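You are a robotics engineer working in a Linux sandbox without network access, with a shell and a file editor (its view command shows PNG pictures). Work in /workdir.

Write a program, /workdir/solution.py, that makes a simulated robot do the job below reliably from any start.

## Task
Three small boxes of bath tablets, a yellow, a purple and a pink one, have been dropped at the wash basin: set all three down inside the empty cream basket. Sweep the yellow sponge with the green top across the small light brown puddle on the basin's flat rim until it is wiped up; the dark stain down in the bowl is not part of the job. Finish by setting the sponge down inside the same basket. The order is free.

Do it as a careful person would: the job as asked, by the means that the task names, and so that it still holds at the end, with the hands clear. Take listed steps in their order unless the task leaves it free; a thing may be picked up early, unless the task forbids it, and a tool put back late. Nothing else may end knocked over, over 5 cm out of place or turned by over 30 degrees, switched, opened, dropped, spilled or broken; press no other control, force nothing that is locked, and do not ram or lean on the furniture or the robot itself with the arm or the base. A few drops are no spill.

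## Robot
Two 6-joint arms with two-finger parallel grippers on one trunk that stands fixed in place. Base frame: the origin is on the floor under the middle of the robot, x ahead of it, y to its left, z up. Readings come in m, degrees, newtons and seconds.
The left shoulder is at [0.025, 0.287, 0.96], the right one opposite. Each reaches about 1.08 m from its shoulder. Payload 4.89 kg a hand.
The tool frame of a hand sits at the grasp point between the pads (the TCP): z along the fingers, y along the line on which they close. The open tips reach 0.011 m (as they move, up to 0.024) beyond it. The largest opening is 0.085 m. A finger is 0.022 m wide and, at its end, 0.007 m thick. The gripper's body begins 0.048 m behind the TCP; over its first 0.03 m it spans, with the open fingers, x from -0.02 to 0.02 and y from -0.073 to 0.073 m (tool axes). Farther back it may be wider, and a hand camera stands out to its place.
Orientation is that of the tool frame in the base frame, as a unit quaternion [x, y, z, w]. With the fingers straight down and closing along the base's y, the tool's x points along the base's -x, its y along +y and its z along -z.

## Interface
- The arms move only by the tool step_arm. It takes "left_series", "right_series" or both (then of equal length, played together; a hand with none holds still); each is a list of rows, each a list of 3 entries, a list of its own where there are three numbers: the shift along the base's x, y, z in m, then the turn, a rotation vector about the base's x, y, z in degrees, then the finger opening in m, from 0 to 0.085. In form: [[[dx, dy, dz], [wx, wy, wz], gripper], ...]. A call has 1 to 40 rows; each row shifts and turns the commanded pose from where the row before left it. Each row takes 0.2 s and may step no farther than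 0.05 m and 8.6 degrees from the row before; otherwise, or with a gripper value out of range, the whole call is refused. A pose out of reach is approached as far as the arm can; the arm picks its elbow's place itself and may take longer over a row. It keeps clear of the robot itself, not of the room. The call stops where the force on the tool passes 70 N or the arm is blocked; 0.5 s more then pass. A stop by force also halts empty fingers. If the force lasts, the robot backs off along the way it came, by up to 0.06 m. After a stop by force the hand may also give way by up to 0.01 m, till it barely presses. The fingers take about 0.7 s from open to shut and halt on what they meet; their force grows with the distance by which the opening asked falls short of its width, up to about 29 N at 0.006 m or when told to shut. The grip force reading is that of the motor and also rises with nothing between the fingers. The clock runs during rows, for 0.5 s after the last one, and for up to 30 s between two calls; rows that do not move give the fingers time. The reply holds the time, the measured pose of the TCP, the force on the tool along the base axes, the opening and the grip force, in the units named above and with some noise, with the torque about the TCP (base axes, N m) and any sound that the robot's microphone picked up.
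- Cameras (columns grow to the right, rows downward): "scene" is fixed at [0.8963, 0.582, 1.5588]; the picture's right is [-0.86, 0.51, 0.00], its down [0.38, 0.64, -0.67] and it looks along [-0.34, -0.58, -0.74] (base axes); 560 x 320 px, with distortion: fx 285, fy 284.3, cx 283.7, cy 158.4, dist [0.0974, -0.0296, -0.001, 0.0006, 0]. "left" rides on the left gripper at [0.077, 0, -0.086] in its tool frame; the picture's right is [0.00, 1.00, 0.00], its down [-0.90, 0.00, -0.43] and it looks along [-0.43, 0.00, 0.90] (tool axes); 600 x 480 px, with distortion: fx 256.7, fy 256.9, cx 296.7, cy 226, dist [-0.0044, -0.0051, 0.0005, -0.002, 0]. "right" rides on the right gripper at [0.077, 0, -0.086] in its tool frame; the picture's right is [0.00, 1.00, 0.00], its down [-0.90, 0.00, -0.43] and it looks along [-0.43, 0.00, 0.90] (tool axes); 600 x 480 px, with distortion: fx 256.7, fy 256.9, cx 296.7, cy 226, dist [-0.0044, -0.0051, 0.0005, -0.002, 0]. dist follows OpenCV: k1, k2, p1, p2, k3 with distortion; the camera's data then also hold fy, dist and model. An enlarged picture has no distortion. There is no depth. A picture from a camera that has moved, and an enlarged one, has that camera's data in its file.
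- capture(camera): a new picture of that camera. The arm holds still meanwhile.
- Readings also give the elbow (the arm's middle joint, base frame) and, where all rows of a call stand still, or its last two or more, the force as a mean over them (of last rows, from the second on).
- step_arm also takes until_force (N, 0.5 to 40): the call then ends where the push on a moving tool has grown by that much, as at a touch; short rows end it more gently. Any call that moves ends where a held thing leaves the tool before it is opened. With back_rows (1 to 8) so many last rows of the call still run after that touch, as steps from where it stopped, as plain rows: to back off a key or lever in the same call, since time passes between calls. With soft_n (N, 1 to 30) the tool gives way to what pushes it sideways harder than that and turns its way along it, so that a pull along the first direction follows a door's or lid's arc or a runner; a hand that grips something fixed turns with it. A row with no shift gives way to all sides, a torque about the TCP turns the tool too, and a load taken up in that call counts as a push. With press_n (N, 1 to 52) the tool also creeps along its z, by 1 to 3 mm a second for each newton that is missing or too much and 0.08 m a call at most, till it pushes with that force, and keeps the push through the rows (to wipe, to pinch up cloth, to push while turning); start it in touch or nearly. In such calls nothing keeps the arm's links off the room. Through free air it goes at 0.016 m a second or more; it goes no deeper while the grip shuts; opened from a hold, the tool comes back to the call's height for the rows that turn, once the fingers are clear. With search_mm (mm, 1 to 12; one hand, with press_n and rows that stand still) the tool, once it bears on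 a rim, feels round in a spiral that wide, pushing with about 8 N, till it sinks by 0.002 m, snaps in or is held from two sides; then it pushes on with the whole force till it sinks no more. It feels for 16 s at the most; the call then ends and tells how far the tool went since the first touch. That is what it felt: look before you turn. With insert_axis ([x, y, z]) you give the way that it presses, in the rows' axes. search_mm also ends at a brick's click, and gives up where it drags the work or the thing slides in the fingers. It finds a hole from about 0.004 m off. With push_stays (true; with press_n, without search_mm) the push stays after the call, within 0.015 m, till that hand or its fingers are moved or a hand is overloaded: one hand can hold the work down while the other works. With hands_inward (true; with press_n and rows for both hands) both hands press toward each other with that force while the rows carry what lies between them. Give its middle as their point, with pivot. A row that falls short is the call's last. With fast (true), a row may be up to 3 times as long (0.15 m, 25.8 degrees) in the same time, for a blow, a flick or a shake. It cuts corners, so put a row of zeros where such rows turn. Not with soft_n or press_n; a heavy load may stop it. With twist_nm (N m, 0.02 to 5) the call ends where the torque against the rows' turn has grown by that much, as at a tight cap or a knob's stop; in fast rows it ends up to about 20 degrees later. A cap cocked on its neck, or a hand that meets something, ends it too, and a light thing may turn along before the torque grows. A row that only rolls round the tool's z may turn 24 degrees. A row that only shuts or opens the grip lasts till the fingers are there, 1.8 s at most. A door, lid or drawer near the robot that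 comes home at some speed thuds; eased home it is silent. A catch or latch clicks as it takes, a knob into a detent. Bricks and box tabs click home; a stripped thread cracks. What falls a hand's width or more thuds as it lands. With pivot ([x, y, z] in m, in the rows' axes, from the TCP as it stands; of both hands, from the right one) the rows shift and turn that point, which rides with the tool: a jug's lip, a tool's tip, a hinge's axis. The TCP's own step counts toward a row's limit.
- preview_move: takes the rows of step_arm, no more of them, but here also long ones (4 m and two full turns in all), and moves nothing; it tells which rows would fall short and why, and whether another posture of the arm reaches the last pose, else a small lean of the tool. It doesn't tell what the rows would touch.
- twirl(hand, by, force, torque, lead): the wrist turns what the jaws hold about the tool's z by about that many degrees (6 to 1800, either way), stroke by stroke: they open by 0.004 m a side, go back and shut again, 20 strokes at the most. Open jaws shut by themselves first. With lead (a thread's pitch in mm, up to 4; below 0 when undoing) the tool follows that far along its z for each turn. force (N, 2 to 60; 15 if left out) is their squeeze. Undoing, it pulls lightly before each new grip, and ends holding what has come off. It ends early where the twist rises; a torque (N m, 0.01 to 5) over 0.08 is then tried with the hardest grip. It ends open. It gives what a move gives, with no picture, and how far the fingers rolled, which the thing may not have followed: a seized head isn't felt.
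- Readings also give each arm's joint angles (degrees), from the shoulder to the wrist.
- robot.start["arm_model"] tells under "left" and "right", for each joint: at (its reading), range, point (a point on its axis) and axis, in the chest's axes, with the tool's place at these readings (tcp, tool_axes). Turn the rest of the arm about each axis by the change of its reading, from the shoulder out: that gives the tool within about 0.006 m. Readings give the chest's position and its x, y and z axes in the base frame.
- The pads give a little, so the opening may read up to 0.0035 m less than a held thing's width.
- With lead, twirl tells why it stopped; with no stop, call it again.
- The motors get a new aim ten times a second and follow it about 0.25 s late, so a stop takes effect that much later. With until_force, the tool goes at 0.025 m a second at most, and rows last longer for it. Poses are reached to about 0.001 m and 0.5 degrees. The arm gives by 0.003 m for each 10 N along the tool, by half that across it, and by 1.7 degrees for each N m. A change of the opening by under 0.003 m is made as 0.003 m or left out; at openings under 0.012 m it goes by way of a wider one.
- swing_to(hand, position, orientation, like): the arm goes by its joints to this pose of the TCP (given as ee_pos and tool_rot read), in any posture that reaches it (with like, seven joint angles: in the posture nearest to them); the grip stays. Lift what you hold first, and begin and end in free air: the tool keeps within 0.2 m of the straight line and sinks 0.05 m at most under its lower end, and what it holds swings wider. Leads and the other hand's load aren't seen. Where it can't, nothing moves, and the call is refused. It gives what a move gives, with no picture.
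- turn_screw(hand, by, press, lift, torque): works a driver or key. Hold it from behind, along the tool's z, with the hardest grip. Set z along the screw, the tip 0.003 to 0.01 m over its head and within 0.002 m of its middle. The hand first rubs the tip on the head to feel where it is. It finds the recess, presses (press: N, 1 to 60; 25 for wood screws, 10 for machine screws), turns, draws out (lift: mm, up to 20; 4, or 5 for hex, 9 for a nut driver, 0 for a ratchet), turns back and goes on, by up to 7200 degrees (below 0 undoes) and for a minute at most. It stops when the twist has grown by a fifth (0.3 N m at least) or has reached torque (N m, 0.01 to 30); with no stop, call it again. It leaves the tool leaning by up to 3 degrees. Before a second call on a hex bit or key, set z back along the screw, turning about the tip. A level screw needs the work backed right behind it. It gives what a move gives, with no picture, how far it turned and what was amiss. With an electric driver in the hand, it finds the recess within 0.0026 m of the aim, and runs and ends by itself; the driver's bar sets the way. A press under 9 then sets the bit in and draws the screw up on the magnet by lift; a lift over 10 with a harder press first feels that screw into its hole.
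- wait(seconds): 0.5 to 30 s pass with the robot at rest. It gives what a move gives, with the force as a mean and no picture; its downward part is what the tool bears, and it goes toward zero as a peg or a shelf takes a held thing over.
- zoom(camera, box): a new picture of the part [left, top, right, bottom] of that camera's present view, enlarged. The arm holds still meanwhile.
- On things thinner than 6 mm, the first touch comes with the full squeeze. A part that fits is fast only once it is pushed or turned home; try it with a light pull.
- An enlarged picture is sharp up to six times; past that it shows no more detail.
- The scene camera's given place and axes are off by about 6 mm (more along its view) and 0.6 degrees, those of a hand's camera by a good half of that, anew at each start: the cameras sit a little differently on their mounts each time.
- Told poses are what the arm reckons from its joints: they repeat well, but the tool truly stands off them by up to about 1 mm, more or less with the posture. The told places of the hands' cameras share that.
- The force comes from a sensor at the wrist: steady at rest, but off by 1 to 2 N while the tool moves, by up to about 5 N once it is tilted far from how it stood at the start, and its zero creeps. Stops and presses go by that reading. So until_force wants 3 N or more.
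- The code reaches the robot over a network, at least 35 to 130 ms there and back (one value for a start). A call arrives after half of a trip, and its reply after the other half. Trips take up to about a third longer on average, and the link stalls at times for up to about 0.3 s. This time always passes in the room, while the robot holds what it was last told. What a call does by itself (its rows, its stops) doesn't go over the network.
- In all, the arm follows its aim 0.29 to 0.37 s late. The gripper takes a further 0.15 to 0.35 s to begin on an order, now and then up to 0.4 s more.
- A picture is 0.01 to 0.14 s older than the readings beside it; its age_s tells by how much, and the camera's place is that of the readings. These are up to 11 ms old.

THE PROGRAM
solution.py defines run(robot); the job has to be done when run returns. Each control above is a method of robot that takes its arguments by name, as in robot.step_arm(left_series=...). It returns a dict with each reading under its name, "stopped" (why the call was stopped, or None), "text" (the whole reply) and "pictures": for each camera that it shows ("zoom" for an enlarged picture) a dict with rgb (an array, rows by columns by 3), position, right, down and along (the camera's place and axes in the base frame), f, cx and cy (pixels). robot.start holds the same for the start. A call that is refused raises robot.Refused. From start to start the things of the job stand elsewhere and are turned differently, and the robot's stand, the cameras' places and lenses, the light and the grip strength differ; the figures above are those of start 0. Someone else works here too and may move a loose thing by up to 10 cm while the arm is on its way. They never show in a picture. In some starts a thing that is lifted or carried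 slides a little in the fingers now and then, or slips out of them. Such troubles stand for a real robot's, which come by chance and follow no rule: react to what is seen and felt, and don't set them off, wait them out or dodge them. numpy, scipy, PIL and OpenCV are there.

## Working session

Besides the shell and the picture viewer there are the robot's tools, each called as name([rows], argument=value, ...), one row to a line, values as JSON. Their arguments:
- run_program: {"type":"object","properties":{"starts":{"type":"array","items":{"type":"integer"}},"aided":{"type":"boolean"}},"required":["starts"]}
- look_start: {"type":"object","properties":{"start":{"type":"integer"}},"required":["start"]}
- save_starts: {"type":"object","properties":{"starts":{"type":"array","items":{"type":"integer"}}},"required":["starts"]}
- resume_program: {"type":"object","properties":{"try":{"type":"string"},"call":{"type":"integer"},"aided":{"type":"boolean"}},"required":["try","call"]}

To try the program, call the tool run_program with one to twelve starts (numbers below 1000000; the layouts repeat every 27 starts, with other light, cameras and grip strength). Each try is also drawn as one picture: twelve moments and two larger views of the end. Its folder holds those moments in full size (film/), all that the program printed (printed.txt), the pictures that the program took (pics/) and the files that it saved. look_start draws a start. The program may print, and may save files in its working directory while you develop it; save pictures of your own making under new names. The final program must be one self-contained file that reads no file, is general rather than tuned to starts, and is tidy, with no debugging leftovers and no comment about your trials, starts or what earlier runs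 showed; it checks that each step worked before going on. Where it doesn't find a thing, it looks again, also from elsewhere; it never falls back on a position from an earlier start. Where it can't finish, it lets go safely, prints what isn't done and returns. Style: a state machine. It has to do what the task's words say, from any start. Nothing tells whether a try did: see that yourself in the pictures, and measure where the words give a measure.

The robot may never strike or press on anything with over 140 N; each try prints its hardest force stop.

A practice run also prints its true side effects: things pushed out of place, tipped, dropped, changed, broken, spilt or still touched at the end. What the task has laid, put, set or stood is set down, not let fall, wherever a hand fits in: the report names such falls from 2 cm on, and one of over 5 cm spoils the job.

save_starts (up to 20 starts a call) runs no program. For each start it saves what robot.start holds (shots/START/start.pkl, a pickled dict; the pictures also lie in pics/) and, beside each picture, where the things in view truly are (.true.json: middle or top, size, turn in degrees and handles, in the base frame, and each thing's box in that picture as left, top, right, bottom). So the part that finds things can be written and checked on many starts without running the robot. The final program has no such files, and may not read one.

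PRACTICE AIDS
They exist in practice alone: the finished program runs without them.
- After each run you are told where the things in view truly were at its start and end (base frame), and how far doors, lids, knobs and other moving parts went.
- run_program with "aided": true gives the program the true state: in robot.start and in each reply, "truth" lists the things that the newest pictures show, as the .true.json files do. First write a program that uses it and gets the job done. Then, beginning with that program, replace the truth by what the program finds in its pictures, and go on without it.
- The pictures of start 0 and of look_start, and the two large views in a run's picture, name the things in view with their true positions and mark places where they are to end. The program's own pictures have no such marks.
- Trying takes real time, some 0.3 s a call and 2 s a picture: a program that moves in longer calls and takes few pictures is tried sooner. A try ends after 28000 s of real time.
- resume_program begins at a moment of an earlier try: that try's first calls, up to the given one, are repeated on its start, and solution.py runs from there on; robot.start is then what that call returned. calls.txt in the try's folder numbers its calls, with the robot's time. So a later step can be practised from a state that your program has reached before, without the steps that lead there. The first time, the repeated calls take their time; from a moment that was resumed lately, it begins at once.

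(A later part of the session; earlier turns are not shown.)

View /workdir/dev/m1.png

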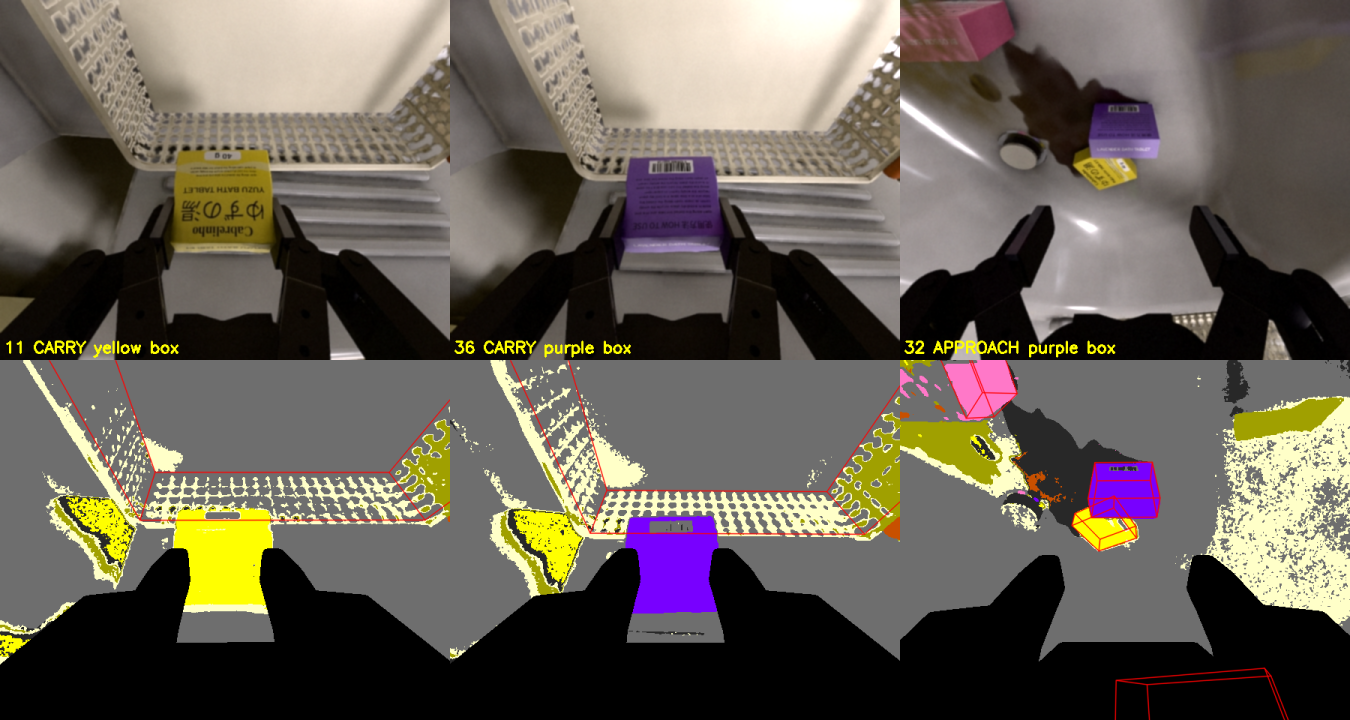

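```bash
cd /workdir && ls && ls runs dev src && wc -l src/* && cat build.sh && cat src/p1.py
```

```text
build.sh
dev
pics
runs
shots
solution.py
src
start0
dev:
a1.py
a2.py
a3.py
a4.py
base.py
geo.py
kin.py
lib.py
m1.png
m2.png
mont.py
show.py
sm.py
t1.py
t2.py
t3.py
t4.py
t5.py
t6.py
t7.py
tab.py
tab2.py
tab3.py

runs:
003_start0
004_start0
005_start10
006_start10
007_start0
008_start0
009_start0
010_start0
011_start0
012_start1
012_start4
012_start6
012_start9

src:
debug.py
p1.py
p2.py
p3.py
p4.py
   65 src/debug.py
  235 src/p1.py
  340 src/p2.py
  359 src/p3.py
  369 src/p4.py
 1368 total
#!/bin/bash
# build.sh dev | final
cd /workdir
if [ "$1" = final ]; then cat src/p[0-9].py | grep -v 'DEBUG' > solution.py; else cat src/p[0-9].py src/debug.py > solution.py; fi
python -c "import ast;ast.parse(open('solution.py').read())" && wc -l solution.py
"""Tidy the wash basin: three boxes into the basket, wipe up the puddle, sponge into the basket.

Everything loose is found in the hand cameras' pictures.  Only the left arm reaches the basket
and only the right arm reaches the puddle, so a thing that has to change hands is set down on
the clean part of the bowl's floor and taken up again.  Lengths are in metres.
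"""
import enum
import itertools

import cv2
import numpy as np
from scipy.spatial.transform import Rotation

HANDS = ("left", "right")
BOXES = ("yellow box", "purple box", "pink box")
SPONGE = "sponge"
THINGS = BOXES + (SPONGE,)
SIZE = {**dict.fromkeys(BOXES, np.array([0.022, 0.06, 0.06])), SPONGE: np.array([0.09, 0.06, 0.032])}
MAX_OPENING = 0.085


# ------------------------------------------------------------------ geometry

CORNERS = np.array(list(itertools.product((-0.5, 0.5), repeat=3)))
EDGES = np.array([(a, a | bit) for a in range(8) for bit in (1, 2, 4) if not a & bit])


def make_pose(position, axes=np.eye(3)):
    """4 x 4 poses from positions and rotation matrices, one or many of either."""
    position, axes = np.asarray(position, float), np.asarray(axes, float)
    pose = np.zeros(np.broadcast_shapes(position.shape[:-1], axes.shape[:-2]) + (4, 4))
    pose[..., :3, :3], pose[..., :3, 3], pose[..., 3, 3] = axes, position, 1.0
    return pose


def turn(axis, degrees):
    """Rotation matrices about the x, y or z axis."""
    vectors = np.asarray(degrees, float)[..., None] * np.eye(3)["xyz".index(axis)]
    matrices = Rotation.from_rotvec(vectors.reshape(-1, 3), degrees=True).as_matrix()
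    return matrices.reshape(vectors.shape + (3,))


def raised(pose, height):
    return make_pose(np.asarray(height, float)[..., None] * [0, 0, 1]) @ pose


def transform(pose, points):
    return points @ np.swapaxes(pose[..., :3, :3], -1, -2) + pose[..., None, :3, 3]


def grid(*ranges):
    return np.array(list(itertools.product(*ranges)), float)


def stack_xyz(x, y, z):
    return np.stack(np.broadcast_arrays(x, y, z), -1)


def angle_between(a, b):
    return np.degrees(Rotation.from_matrix(a[:3, :3].T @ b[:3, :3]).magnitude())


class Block:
    """A cuboid with its pose and size."""

    def __init__(self, pose, size):
        self.pose, self.size = pose, np.asarray(size, float)
        self.centre = pose[:3, 3]

    def corners(self):
        return transform(self.pose, CORNERS * self.size)

    def local(self, points):
        return (points - self.centre) @ self.pose[:3, :3]

    def gap(self, points):
        """Signed distance of points from the block."""
        x, y, z = np.moveaxis(np.abs(self.local(points)) - self.size / 2, -1, 0)
        outside = np.sqrt(np.maximum(x, 0) ** 2 + np.maximum(y, 0) ** 2 + np.maximum(z, 0) ** 2)
        return outside + np.minimum(np.maximum(np.maximum(x, y), z), 0)

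    def differs_by(self, other):
        """How far a corner of this block lies from the nearest corner of the other, at most."""
        return np.linalg.norm(self.corners()[:, None] - other.corners(), axis=-1).min(1).max()

    def relabelled(self):
        """The same block in each of its four frames whose z points up."""
        up = np.argmax(np.abs(self.pose[2, :3]))
        z = self.pose[:3, up] * np.sign(self.pose[2, up])
        frames = []
        for across, sign in itertools.product({0, 1, 2} - {up}, (1, -1)):
            y = self.pose[:3, across] * sign
            axes = np.column_stack([np.cross(y, z), y, z])
            frames.append(Block(make_pose(self.centre, axes), self.size[[3 - up - across, across, up]]))
        return frames


def block_between(frame, x0, x1, y0, y1, z0, z1):
    middle = make_pose([(x0 + x1) / 2, (y0 + y1) / 2, (z0 + z1) / 2])
    return Block(frame @ middle, [x1 - x0, y1 - y0, z1 - z0])


def surface_points(corners, spacing=0.01):
    """Points on the faces of a body with eight corners, ordered like CORNERS."""
    counts = [int(np.ceil(np.linalg.norm(corners[bit] - corners[0]) / spacing)) + 1 for bit in (4, 2, 1)]
    shares = grid(*(np.linspace(0, 1, max(count, 2)) for count in counts))
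    shares = shares[((shares == 0) | (shares == 1)).any(1)]
    return np.where(CORNERS > 0, shares[:, None], 1 - shares[:, None]).prod(2) @ corners


def fingertip(opening):
    """How far the fingertips reach beyond the TCP."""
    return np.interp(opening, [0.03, 0.045, 0.06, 0.068, 0.085], [0.024, 0.022, 0.019, 0.0175, 0.011])


def gripper_parts(opening):
    """Eight-cornered pieces of the fingers, the body and (last) the camera, in the tool frame."""
    pad, tip = opening / 2, fingertip(opening)
    # Each part is lofted through rectangles: x from, x to, y from, y to, z.
    finger = [(-0.011, 0.011, pad, pad + 0.0075, tip),
              (-0.011, 0.011, pad, pad + 0.0125, tip - 0.016),
              (-0.012, 0.012, pad, pad + 0.014, tip - 0.038),
              (-0.016, 0.016, pad, pad + 0.032, tip - 0.045),
              (-0.019, 0.019, 0.012 + pad / 4, 0.07, -0.073),
              (-0.019, 0.019, 0.012, 0.066, -0.095)]
    mirrored = [(x0, x1, -y1, -y0, z) for x0, x1, y0, y1, z in finger]
    body = [(-0.02, 0.02, -0.02, 0.02, -0.048), (-0.032, 0.032, -0.036, 0.036, -0.082)]
    back = [(-0.053, 0.036, -0.034, 0.034, -0.084), (-0.053, 0.036, -0.034, 0.034, -0.12)]
    camera = [(0.065, 0.098, -0.017, 0.017, -0.083), (0.03, 0.098, -0.017, 0.017, -0.115)]
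    return [np.array([(r[i], r[2 + j], r[4]) for i in (0, 1) for j in (0, 1) for r in pair])
            for loft in (finger, mirrored, body, back, camera) for pair in zip(loft, loft[1:])]


def gripper_points(opening):
    return np.vstack([surface_points(part, 0.013) for part in gripper_parts(opening)])


# ------------------------------------------------------------------ the furniture

class Basin:
    """The shape of the wash basin and its surroundings, about the middle of the bowl."""

    RIM, FLOOR = 0.79, 0.643
    HALF_AXES, SQUARENESS = np.array([0.19, 0.29]), 2.4
    PROFILE = np.array([(0.0, 0.0), (0.69, 0.0), (0.755, 0.01), (0.825, 0.029), (0.88, 0.05),
                        (0.935, 0.088), (0.985, 0.134), (1.0, 0.147)])  # radius share, height
    FRONT = np.array([(0.0, -0.248), (0.1, -0.241), (0.2, -0.219), (0.3, -0.188), (0.5, -0.125)])  # |y|, x
    BACK, SIDE = 0.225, 0.49
    PLUG, OVERFLOW = np.array([0.093, -0.003, 0.657]), np.array([0.182, 0.081, 0.77])
    FITTINGS = [  # x from, x to, y from, y to, z from, z to
        (-0.365, 0.5, -0.9, -0.492, 0.0, 2.0),       # side wall
        (-0.24, -0.065, -0.5, -0.425, 0.76, 1.36),   # towel
        (-0.017, 0.06, -0.5, -0.4, 0.7, 0.875),      # cup
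        (0.06, 0.3, -0.5, -0.337, 0.7, 0.975),       # toothbrush and toothpaste
        (0.12, 0.3, -0.5, -0.267, 0.7, 0.975),       # toothbrush stand
        (0.185, 0.3, -0.292, -0.222, 0.7, 0.97),     # tap
        (0.17, 0.3, -0.097, -0.037, 0.8, 0.96),      # spout
        (0.225, 0.5, -0.5, 0.9, 0.0, 1.08),          # back wall
        (0.21, 0.5, -0.5, 0.9, 1.08, 2.0),           # mirror cabinet
        (0.155, 0.235, 0.228, 0.328, 0.7, 0.86),     # soap
        (-0.385, 0.3, 0.523, 1.1, 0.0, 1.015),       # washing machine
        (-0.285, -0.065, 0.528, 1.1, 0.9, 1.08),     # tray on the washing machine
        (0.069, 0.117, -0.027, 0.021, 0.6, 0.659)]   # plug

    def __init__(self, middle):
        self.origin = np.array([middle[0], middle[1], 0.0])
        self.fittings = [block_between(make_pose(self.origin), *extent) for extent in self.FITTINGS]

    def radius(self, points):
        """Distance from the bowl's middle as a share of its outline, and metres per such share."""
        scaled = np.abs(points[..., :2] - self.origin[:2]) / self.HALF_AXES + 1e-6
        share = (scaled ** self.SQUARENESS).sum(-1) ** (1 / self.SQUARENESS)
        slope = (scaled / share[..., None]) ** (self.SQUARENESS - 1) / self.HALF_AXES
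        return share, 1 / np.hypot(slope[..., 0], slope[..., 1])

    def height(self, points):
        return self.FLOOR + np.interp(self.radius(points)[0], *self.PROFILE.T)

    def beyond_edge(self, points):
        """How far points lie outside the counter, seen from above (below zero inside)."""
        x, y = points[..., 0] - self.origin[0], np.abs(points[..., 1] - self.origin[1])
        return np.maximum(np.maximum(np.interp(y, *self.FRONT.T) - x, x - self.BACK), y - self.SIDE)

    def gap(self, points):
        """A lower bound of the distance of points from the counter and the bowl."""
        share, scale = self.radius(points)
        in_bowl = np.full(share.shape, np.inf)
        for (r0, h0), (r1, h1) in zip(self.PROFILE, self.PROFILE[1:]):
            slope = (h1 - h0) / (r1 - r0)
            above = points[..., 2] - self.FLOOR - h0 - slope * (share - r0)
            in_bowl = np.minimum(in_bowl, above / np.hypot(1, slope / scale))
        return np.maximum(np.maximum(in_bowl, points[..., 2] - self.RIM), self.beyond_edge(points))

    @classmethod
    def landmarks(cls):
        """Groups of point pairs, the first of which looks lighter than the second."""
        y = np.linspace(-0.42, 0.42, 29)
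        edge = stack_xyz(np.interp(np.abs(y), *cls.FRONT.T), y, cls.RIM - 0.003)
        angle = np.radians(np.linspace(105, 255, 26))
        circle = np.column_stack([np.cos(angle), np.sin(angle)])
        outline = cls.HALF_AXES * np.sign(circle) * np.abs(circle) ** (2 / cls.SQUARENESS)
        spokes = stack_xyz(*circle[::2].T, 0.0)
        lip = stack_xyz(*outline.T, cls.RIM - 0.003)
        outward = stack_xyz(*circle.T, 0.0)
        slot = cls.OVERFLOW + np.outer([-0.025, -0.025, -0.025, 0, 0, 0.025, 0.025, 0.025], [0, 1, 0])
        up, side = np.array([0.008, 0, 0.014]), np.array([0, 0.013, 0])
        return [(edge + [0.007, 0, 0], edge - [0.007, 0, 0]),
                (lip + 0.008 * outward, lip - 0.008 * outward),
                (cls.PLUG + 0.014 * spokes, cls.PLUG + 0.026 * spokes),
                (slot + [up, -up, -side, up, -up, up, -up, side], slot)]


class Basket:
    """The basket, in a frame on the middle of its floor with x pointing away from the handle."""

    FLOOR, HEIGHT, WALL = 0.793, 0.067, 0.005
    HALF_LENGTH, HALF_WIDTH = 0.13, 0.064
    HANDLE = (-0.143, -0.131, -0.05, 0.05, 0.071, 0.083)

    def __init__(self, x, y, yaw):
        self.place = np.array([x, y, yaw])
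        self.pose = make_pose([x, y, self.FLOOR], turn("z", yaw))
        a, b, w, h = self.HALF_LENGTH, self.HALF_WIDTH, self.WALL, self.HEIGHT
        sides = [(a, a + w, -b, b), (-a - w, -a, -b, b), (-a - w, a + w, b, b + w), (-a - w, a + w, -b - w, -b)]
        self.walls = [block_between(self.pose, *side, 0, h) for side in sides]
        self.walls.append(block_between(self.pose, *self.HANDLE))
        self.inside = block_between(self.pose, -a, a, -b, b, 0, h)

    def covers(self, points, margin=0.0):
        """Whether points lie within the walls, seen from above."""
        return (np.abs(self.inside.local(points)[..., :2]) < self.inside.size[:2] / 2 + margin).all(-1)

    def holds(self, block):
        low_enough = block.centre[2] < self.FLOOR + self.HEIGHT
        return low_enough and self.covers(block.corners(), 0.008).all()
```

```bash
cd /workdir && cat src/p2.py
```

```text
# ------------------------------------------------------------------ seeing

class View:
    """A picture with its camera's data; `hidden` marks the pixels that the own gripper covers."""

    def __init__(self, picture, tool=None, opening=None):
        self.rgb = cv2.GaussianBlur(np.asarray(picture["rgb"], np.float32), (0, 0), 0.8)
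        self.position = np.array(picture["position"], float)
        self.axes = np.array([picture["right"], picture["down"], picture["along"]], float)
        self.focal = np.array([picture["f"], picture.get("fy", picture["f"])])
        self.middle = np.array([picture["cx"], picture["cy"]])
        self.lens = np.array(picture.get("dist", np.zeros(5)), float)
        self.hidden = np.zeros(self.rgb.shape[:2], bool)
        self.colour = {}
        if tool is not None:
            for part in gripper_parts(opening)[:-2]:
                self.hidden |= self.outline(transform(tool, surface_points(part)), 6)

    def project(self, points):
        """Pixels of points; those behind or far beside the camera land far outside the picture."""
        x, y, z = np.moveaxis((points - self.position) @ self.axes.T, -1, 0)
        z = np.maximum(z, np.maximum(np.hypot(x, y) / 5, 1e-3))
        x, y = x / z, y / z
        r2 = np.minimum(x * x + y * y, 2.5)
        k1, k2, p1, p2, k3 = self.lens
        bend = 1 + r2 * (k1 + r2 * (k2 + r2 * k3))
        u = x * bend + 2 * p1 * x * y + p2 * (r2 + 2 * x * x)
        v = y * bend + p1 * (r2 + 2 * y * y) + 2 * p2 * x * y
        return np.stack([u, v], -1) * self.focal + self.middle

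    def on_level(self, pixels, height):
        """Where the rays through pixels meet a level plane."""
        matrix = np.array([[self.focal[0], 0, self.middle[0]], [0, self.focal[1], self.middle[1]], [0, 0, 1]])
        flat = cv2.undistortPoints(np.asarray(pixels, float).reshape(-1, 1, 2), matrix, self.lens)[:, 0]
        rays = np.column_stack([flat, np.ones(len(flat))]) @ self.axes
        return self.position + rays * ((height - self.position[2]) / np.minimum(rays[:, 2], -1e-3))[:, None]

    def outline(self, points, margin=0):
        """Mask of the convex hull of points, grown by a margin in pixels."""
        hull = cv2.convexHull(self.project(points).round().astype(np.int32))
        mask = cv2.fillConvexPoly(np.zeros(self.rgb.shape[:2], np.uint8), hull, 1)
        if margin:
            cv2.polylines(mask, [hull], True, 1, 2 * margin)
        return mask > 0

    def sample(self, image, points):
        """Values of an image at points, and whether each point is in sight."""
        u, v = np.moveaxis(self.project(points).round().astype(int), -1, 0)
        rows, columns = self.hidden.shape
        row, column = np.clip(v, 0, rows - 1), np.clip(u, 0, columns - 1)
        return image[row, column], (row == v) & (column == u) & ~self.hidden[row, column]

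    def sort_colours(self, basin, basket):
        """Balance the picture on the basin's grey and sort its pixels into the job's colours."""
        spots = grid(np.arange(-0.24, 0.22, 0.01), np.arange(-0.48, 0.49, 0.01), [0]) + basin.origin
        spots = spots[basin.beyond_edge(spots) < 0]
        spots[:, 2] = basin.height(spots)
        rgb, seen = self.sample(self.rgb, spots)
        if basket is not None:
            seen &= ~self.sample(self.outline(basket.inside.corners(), 8), spots)[0]
        rgb = rgb[seen] if seen.sum() > 30 else self.rgb[~self.hidden][::50]
        rgb = rgb[rgb.mean(1) >= 0.6 * np.median(rgb.mean(1))] + 1
        cast = np.median(rgb / rgb.mean(1, keepdims=True), 0)
        balanced = (self.rgb / (cast * np.median(rgb.mean(1)))).astype(np.float32)
        hue, vivid, light = cv2.split(cv2.cvtColor(balanced, cv2.COLOR_RGB2HSV))

        def tone(first, last, saturation, value):
            return ((hue - first) % 360 < last - first) & (vivid > saturation) & (light > value) & ~self.hidden

        yellow = tone(44, 68, np.interp(light, [0.2, 0.5, 0.8, 1.1], [0.75, 0.58, 0.45, 0.34]), 0.15)
        green = tone(95, 170, 0.35, 0.1)
        self.colour = {"yellow box": yellow, "purple box": tone(245, 298, 0.14, 0.25),
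                       "pink box": tone(315, 356, 0.13, 0.45) & (vivid < 0.7), SPONGE: green | yellow | tone(70, 95, 0.5, 0.2),
                       "green": green, "handle": tone(12, 36, 0.5, 0.3),
                       "cream": tone(35, 68, 0.065, 0.4) & ~yellow, "puddle": tone(28, 52, 0.17, 0.45) & ~yellow,
                       "stain": (light < 0.55) & ~self.hidden}
        if DEBUG: self.hsv = hue, vivid, light

    def blobs(self, mask, least):
        """Pixel lists of the mask's patches, the largest first."""
        mask = cv2.morphologyEx(mask.astype(np.uint8), cv2.MORPH_OPEN, np.ones((3, 3), np.uint8))
        _, labels, stats, _ = cv2.connectedComponentsWithStats(mask)
        areas = stats[1:, cv2.CC_STAT_AREA]
        return [np.argwhere(labels == i + 1)[:, ::-1] for i in np.argsort(-areas)[:6] if areas[i] >= least]


class Silhouette:
    """Compares the outlines of posed blocks with a patch of colour round some points of a view."""

    def __init__(self, view, patch, unknown, around, cells=80):
        self.view = view
        pixels = view.project(around)
        self.low = np.clip(pixels.min(0), 0, patch.shape[::-1]).astype(int)
        high = np.clip(pixels.max(0), 0, patch.shape[::-1]).astype(int)
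        if (high - self.low < 8).any():
            self.low, high, patch, unknown = np.zeros(2, int), (8, 8), np.zeros_like(patch), np.ones_like(patch)
        window = np.s_[self.low[1]:high[1], self.low[0]:high[0]]
        self.cell = (high - self.low) / cells
        gap = int(self.cell.max() * cells / 60) * 2 + 3
        inside = cv2.morphologyEx(patch[window].astype(np.uint8), cv2.MORPH_CLOSE, np.ones((gap, gap), np.uint8)) > 0
        layers = np.dstack([inside, ~inside & ~unknown[window]]).astype(np.float32)
        layers = cv2.resize(layers, (cells, cells), interpolation=cv2.INTER_AREA) * self.cell.prod()
        self.sums = np.pad(layers.cumsum(1), ((0, 0), (1, 1), (0, 0)), "edge")
        self.sums[:, 0] = 0
        self.area = layers[..., 0].sum()

    def overlap(self, corners):
        """For each set of corners: the pixels within its outline that are, and are not, the patch's."""
        cells = len(self.sums)
        at = ((self.view.project(corners) + 0.5 - self.low) / self.cell).astype(np.float32)
        a, b, rows = at[:, EDGES[:, 0], None], at[:, EDGES[:, 1], None], np.arange(cells)
        along = (rows.astype(np.float32) + 0.5 - a[..., 1]) / (b[..., 1] - a[..., 1] + 1e-4)
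        crossing, crosses = a[..., 0] + along * (b[..., 0] - a[..., 0]), (along >= 0) & (along <= 1)
        left = np.where(crosses, crossing, cells).min(1)
        right = np.maximum(np.where(crosses, crossing, 0).max(1), left)
        whole, part = np.divmod(np.clip([left, right], 0, cells), 1)
        whole, part = whole.astype(int), part[..., None]
        sums = self.sums[rows, whole] * (1 - part) + self.sums[rows, whole + 1] * part
        return (sums[1] - sums[0]).sum(1)


def likeness(silhouettes, corners):
    """Intersection over union of block outlines and colour patches, all views taken together."""
    hits, misses = sum(silhouette.overlap(corners) for silhouette in silhouettes).T
    return hits / (sum(silhouette.area for silhouette in silhouettes) + misses + 20)


def climb(score, starts, spread, rounds=12, count=120):
    """Maximise a score of parameter rows by sampling ever more closely round the best rows."""
    random = np.random.default_rng(0)
    rows, values = starts, score(starts)
    for scale in np.geomspace(1, 0.06, rounds):
        best = np.argsort(-values)[:12]
        rows, values = rows[best], values[best]
        a, b, c = rows[random.integers(len(rows), size=(3, count))]
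        trials = a + 0.5 * random.random((count, 1)) * (b - c) + scale * random.normal(size=a.shape) * spread
        rows, values = np.vstack([rows, trials]), np.concatenate([values, score(trials)])
    return rows[np.argmax(values)], values.max()


def find_basin(views, near=None):
    """Slide the basin's landmarks over the pictures till their contrasts fit.  None if they don't."""
    brightness = [np.log(view.rgb.mean(2) + 10) for view in views]

    def contrasts(middles):
        origins = stack_xyz(*middles.T, 0.0)[:, None]
        groups = []
        for light, dark in Basin.landmarks():
            total, count = 0.0, len(light) / 2
            for view, image in zip(views, brightness):
                (high, seen), (low, seen_too) = view.sample(image, origins + light), view.sample(image, origins + dark)
                total = total + (np.tanh((high - low) / 0.3) * (seen & seen_too)).sum(1)
                count = count + (seen & seen_too).sum(1)
            groups.append(total / count)
        return np.array(groups)

    places = grid(np.arange(0.6, 0.95, 0.006), np.arange(-0.3, 0.25, 0.006))
    if near:
        places = places[np.linalg.norm(places - near.origin[:2], axis=1) < 0.04]
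    middle, value = climb(lambda middles: contrasts(middles).sum(0), places, [0.004, 0.004], 6)
    if DEBUG: DEBUG("basin", "", middle, value, views)
    return Basin(middle) if value > 1.2 else None
DEBUG=None


class World:
    """What is known of the room, and the ways to learn it from views."""

    def __init__(self, basin):
        self.basin, self.basket, self.things = basin, None, {}
        self.stain = np.empty((0, 3))

    def obstacles(self, but):
        loose = [block for name, block in self.things.items() if name != but]
        return self.basin.fittings + (self.basket.walls if self.basket else []) + loose

    def in_basket(self, name):
        return name in self.things and self.basket.holds(self.things[name])

    def support(self, points):
        height = self.basin.height(points)
        return np.where(self.basket.covers(points), Basket.FLOOR, height) if self.basket else height

    def resting(self, places, size):
        """Poses of a block that stands at these rows of x, y and yaw on whatever is there."""
        poses = make_pose(stack_xyz(places[:, 0], places[:, 1], 0.0), turn("z", places[:, 2]))
        feet = self.support(transform(poses, CORNERS[::2] * size))
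        slope = feet @ CORNERS[::2, :2] / size[:2]
        tilt = Rotation.from_rotvec(np.arctan(stack_xyz(slope[:, 1], -slope[:, 0], 0.0))).as_matrix()
        poses[:, :3, :3] = poses[:, :3, :3] @ tilt
        poses[:, 2, 3] = feet.mean(1) + size[2] / 2 / tilt[:, 2, 2]
        return poses

    def silhouette(self, view, name, centre):
        """A thing's colour round a place; what might stand in front of it counts neither way."""
        patch, unknown = view.colour[name].copy(), view.hidden.copy()
        for other in set(THINGS) - {name}:
            unknown |= cv2.dilate(view.colour[other].astype(np.uint8), np.ones((3, 3), np.uint8)) > view.colour[name]
            if {name, other} == {SPONGE, "yellow box"} and other in self.things:
                shared = view.outline(self.things[other].corners(), 3) & view.colour["yellow box"]
                patch, unknown = patch & ~shared, unknown | shared
        if self.basket and self.basket.covers(centre) and centre[2] < Basket.FLOOR + Basket.HEIGHT:
            for wall in self.basket.walls:
                if wall.gap(np.linspace(view.position, centre, 200)).min() < 0.02:
                    unknown |= view.outline(wall.corners(), 2)
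        return Silhouette(view, patch, unknown, centre + CORNERS * 1.5 * SIZE[name].max())

    def guesses(self, name, views):
        """Rough places of a thing: where the rays through its patches meet the basin."""
        places = [self.things[name].centre] if name in self.things else []
        levels = np.arange(Basin.RIM + 0.03, Basin.FLOOR, -0.004)
        for view in views:
            patch = view.colour["green" if name == SPONGE else name]
            if name == "yellow box" and SPONGE in self.things:
                patch = patch & ~view.outline(self.things[SPONGE].corners(), 4)
            for pixels in view.blobs(patch, 25):
                ray = view.on_level(np.tile(pixels.mean(0), (len(levels), 1)), levels)
                place = ray[np.argmax(ray[:, 2] < self.support(ray) + 0.025)]
                distance = np.linalg.norm(place - view.position)
                large = len(pixels) * (distance / view.focal[0]) ** 2 > 2e-4
                fresh = all(np.linalg.norm(place - other) > 0.025 for other in places)
                if large and fresh and self.basin.beyond_edge(place) < 0.01:
                    places.append(place)
        return places[:5]

    def fit_thing(self, name, views, guess):
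        """The block that explains a thing's colour near a guess best, and how well."""
        silhouettes = [self.silhouette(view, name, guess) for view in views]
        if sum(silhouette.area for silhouette in silhouettes) < 60:
            return None, 0.0
        known = self.things.get(name)

        def score(rows):
            poses = self.resting(rows, size)
            moved = np.linalg.norm(poses[:, :3, 3] - known.centre, axis=1) if known else 0.0
            return likeness(silhouettes, transform(poses, CORNERS * size)) - np.minimum(moved, 0.03)

        steps = np.linspace(-0.02, 0.02, 5)
        starts = grid(guess[0] + steps, guess[1] + steps, np.arange(0, 180, 15))
        fits = []
        for height in np.unique(SIZE[name]):
            size = np.roll(SIZE[name], 2 - int(np.argmax(SIZE[name] == height)))
            place, value = climb(score, starts, [0.006, 0.006, 9])
            fits.append((Block(self.resting(place[None], size)[0], size), value))
        if known:
            fits.append((known, likeness(silhouettes, known.corners()[None])[0] + 0.01))
        best = max(fits, key=lambda fit: fit[1])
        if best[1] < 0.78:  # it may lean on something, or lie on another thing
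            for block, _ in fits:
                free, value = adjust(silhouettes, block, [0.008, 0.008, 0.012, 12, 12, 12], 20)
                if value - 0.08 > best[1]:
                    best = free, value - 0.08
        return best

    def find_thing(self, name, views):
        """Update a thing's place from the views.  False if they don't show it."""
        fits = [self.fit_thing(name, views, guess) for guess in self.guesses(name, views)]
        block, value = max(fits, key=lambda fit: fit[1], default=(None, 0.0))
        if DEBUG: DEBUG("thing", name, block, value, views)
        if value > 0.6:
            self.things[name] = block
        return value > 0.6

    def find_held(self, name, view, expected):
        """The block between the fingers, sought near where it is expected; None if it isn't there."""
        silhouettes = [self.silhouette(view, name, expected.centre)]
        block, value = adjust(silhouettes, expected, [0.006, 0.002, 0.006, 0, 8, 0], 14)
        if DEBUG: DEBUG("held", name, block, value, [view])
        return block if value > 0.6 else None

    def find_basket(self, view):
        """Update the basket's place from its brown handle and cream outline.  False if it isn't seen."""
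        starts = [self.basket.place] if self.basket else []
        for pixels in view.blobs(view.colour["handle"], 60):
            rod = view.on_level(pixels, Basket.FLOOR + np.mean(Basket.HANDLE[4:]))[:, :2]
            middle, sides, angle = cv2.minAreaRect(rod.astype(np.float32))
            if 0.05 < max(sides) < 0.13 and min(sides) < 0.03:
                for yaw in angle + 90 * (sides[0] > sides[1]) + np.array([0, 180]):
                    starts.append([*(middle - np.mean(Basket.HANDLE[:2]) * turn("z", yaw)[:2, 0]), yaw])
        model = Basket(0, 0, 0)
        body = model.inside.corners() + CORNERS * [2 * Basket.WALL, 2 * Basket.WALL, 0] - model.pose[:3, 3]
        handle = model.walls[-1].corners() - model.pose[:3, 3]
        rows, columns = np.indices(view.hidden.shape)
        on_counter = self.basin.beyond_edge(view.on_level(np.dstack([columns, rows]), Basin.RIM)) < 0
        unknown = view.hidden | ~on_counter.reshape(rows.shape) | view.colour["handle"]
        for name in THINGS:
            unknown = unknown | view.colour[name]
        best, best_value = None, 0.6
        for start in starts:
            near = Basket(*start).pose
            if self.basin.beyond_edge(near[:3, 3]) > 0:
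                continue
            cream = Silhouette(view, view.colour["cream"] & ~unknown, unknown,
                               transform(near, body + CORNERS * [0.05, 0.05, 0]), 160)
            brown = Silhouette(view, view.colour["handle"], view.hidden, transform(near, handle + CORNERS * 0.04))

            def score(places):
                poses = make_pose(stack_xyz(places[:, 0], places[:, 1], Basket.FLOOR), turn("z", places[:, 2]))
                return 0.85 * likeness([cream], transform(poses, body)) + 0.15 * likeness([brown], transform(poses, handle))

            place, value = climb(score, np.array([start], float), [0.006, 0.006, 2.5], count=80)
            if value > best_value:
                best, best_value = Basket(*place), value
        if DEBUG: DEBUG("basket", "", best, best_value, [view])
        self.basket = best or self.basket
        return best is not None

    def find_puddle(self, view):
        """The wet points of the flat rim and the points of it that the view shows, 2 mm apart."""
        x, y = np.meshgrid(np.arange(-0.25, 0.2, 0.002), np.arange(-0.45, 0.45, 0.002), indexing="ij")
        points = stack_xyz(x, y, Basin.RIM) + self.basin.origin
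        covered = view.outline(self.basket.inside.corners(), 10)
        for block in self.things.values():
            covered |= view.outline(block.corners(), 5)
        wet, seen = view.sample(view.colour["puddle"], points)
        seen &= ~view.sample(covered, points)[0]
        seen &= (self.basin.radius(points)[0] > 1) & (self.basin.beyond_edge(points) < -0.006)
        patches = view.blobs(wet & seen, 10)
        return [points[cells[:, 1], cells[:, 0]] for cells in patches], points[seen]

    def find_stain(self, view):
        points = grid(np.arange(-0.14, 0.14, 0.008), np.arange(-0.21, 0.21, 0.008), [Basin.FLOOR]) + self.basin.origin
        dark, seen = view.sample(view.colour["stain"], points)
        self.stain = points[dark & seen & (self.basin.height(points) < Basin.FLOOR + 0.01)]


def adjust(silhouettes, block, spread, rounds):
    """Shift and turn a block in its own frame to fit the silhouettes, no farther than needed."""
    def poses(rows):
        return block.pose @ make_pose(rows[:, :3], Rotation.from_rotvec(rows[:, 3:], degrees=True).as_matrix())

    def score(rows):
        moved = np.linalg.norm(rows / np.maximum(spread, 1e-6), axis=1)
        return likeness(silhouettes, transform(poses(rows), CORNERS * block.size)) - 0.012 * moved

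    starts = np.vstack([np.zeros(6), np.random.default_rng(1).normal(size=(300, 6)) * 1.5 * np.array(spread)])
    row, value = climb(score, starts, spread, rounds)
    return Block(poses(row[None])[0], block.size), value
```

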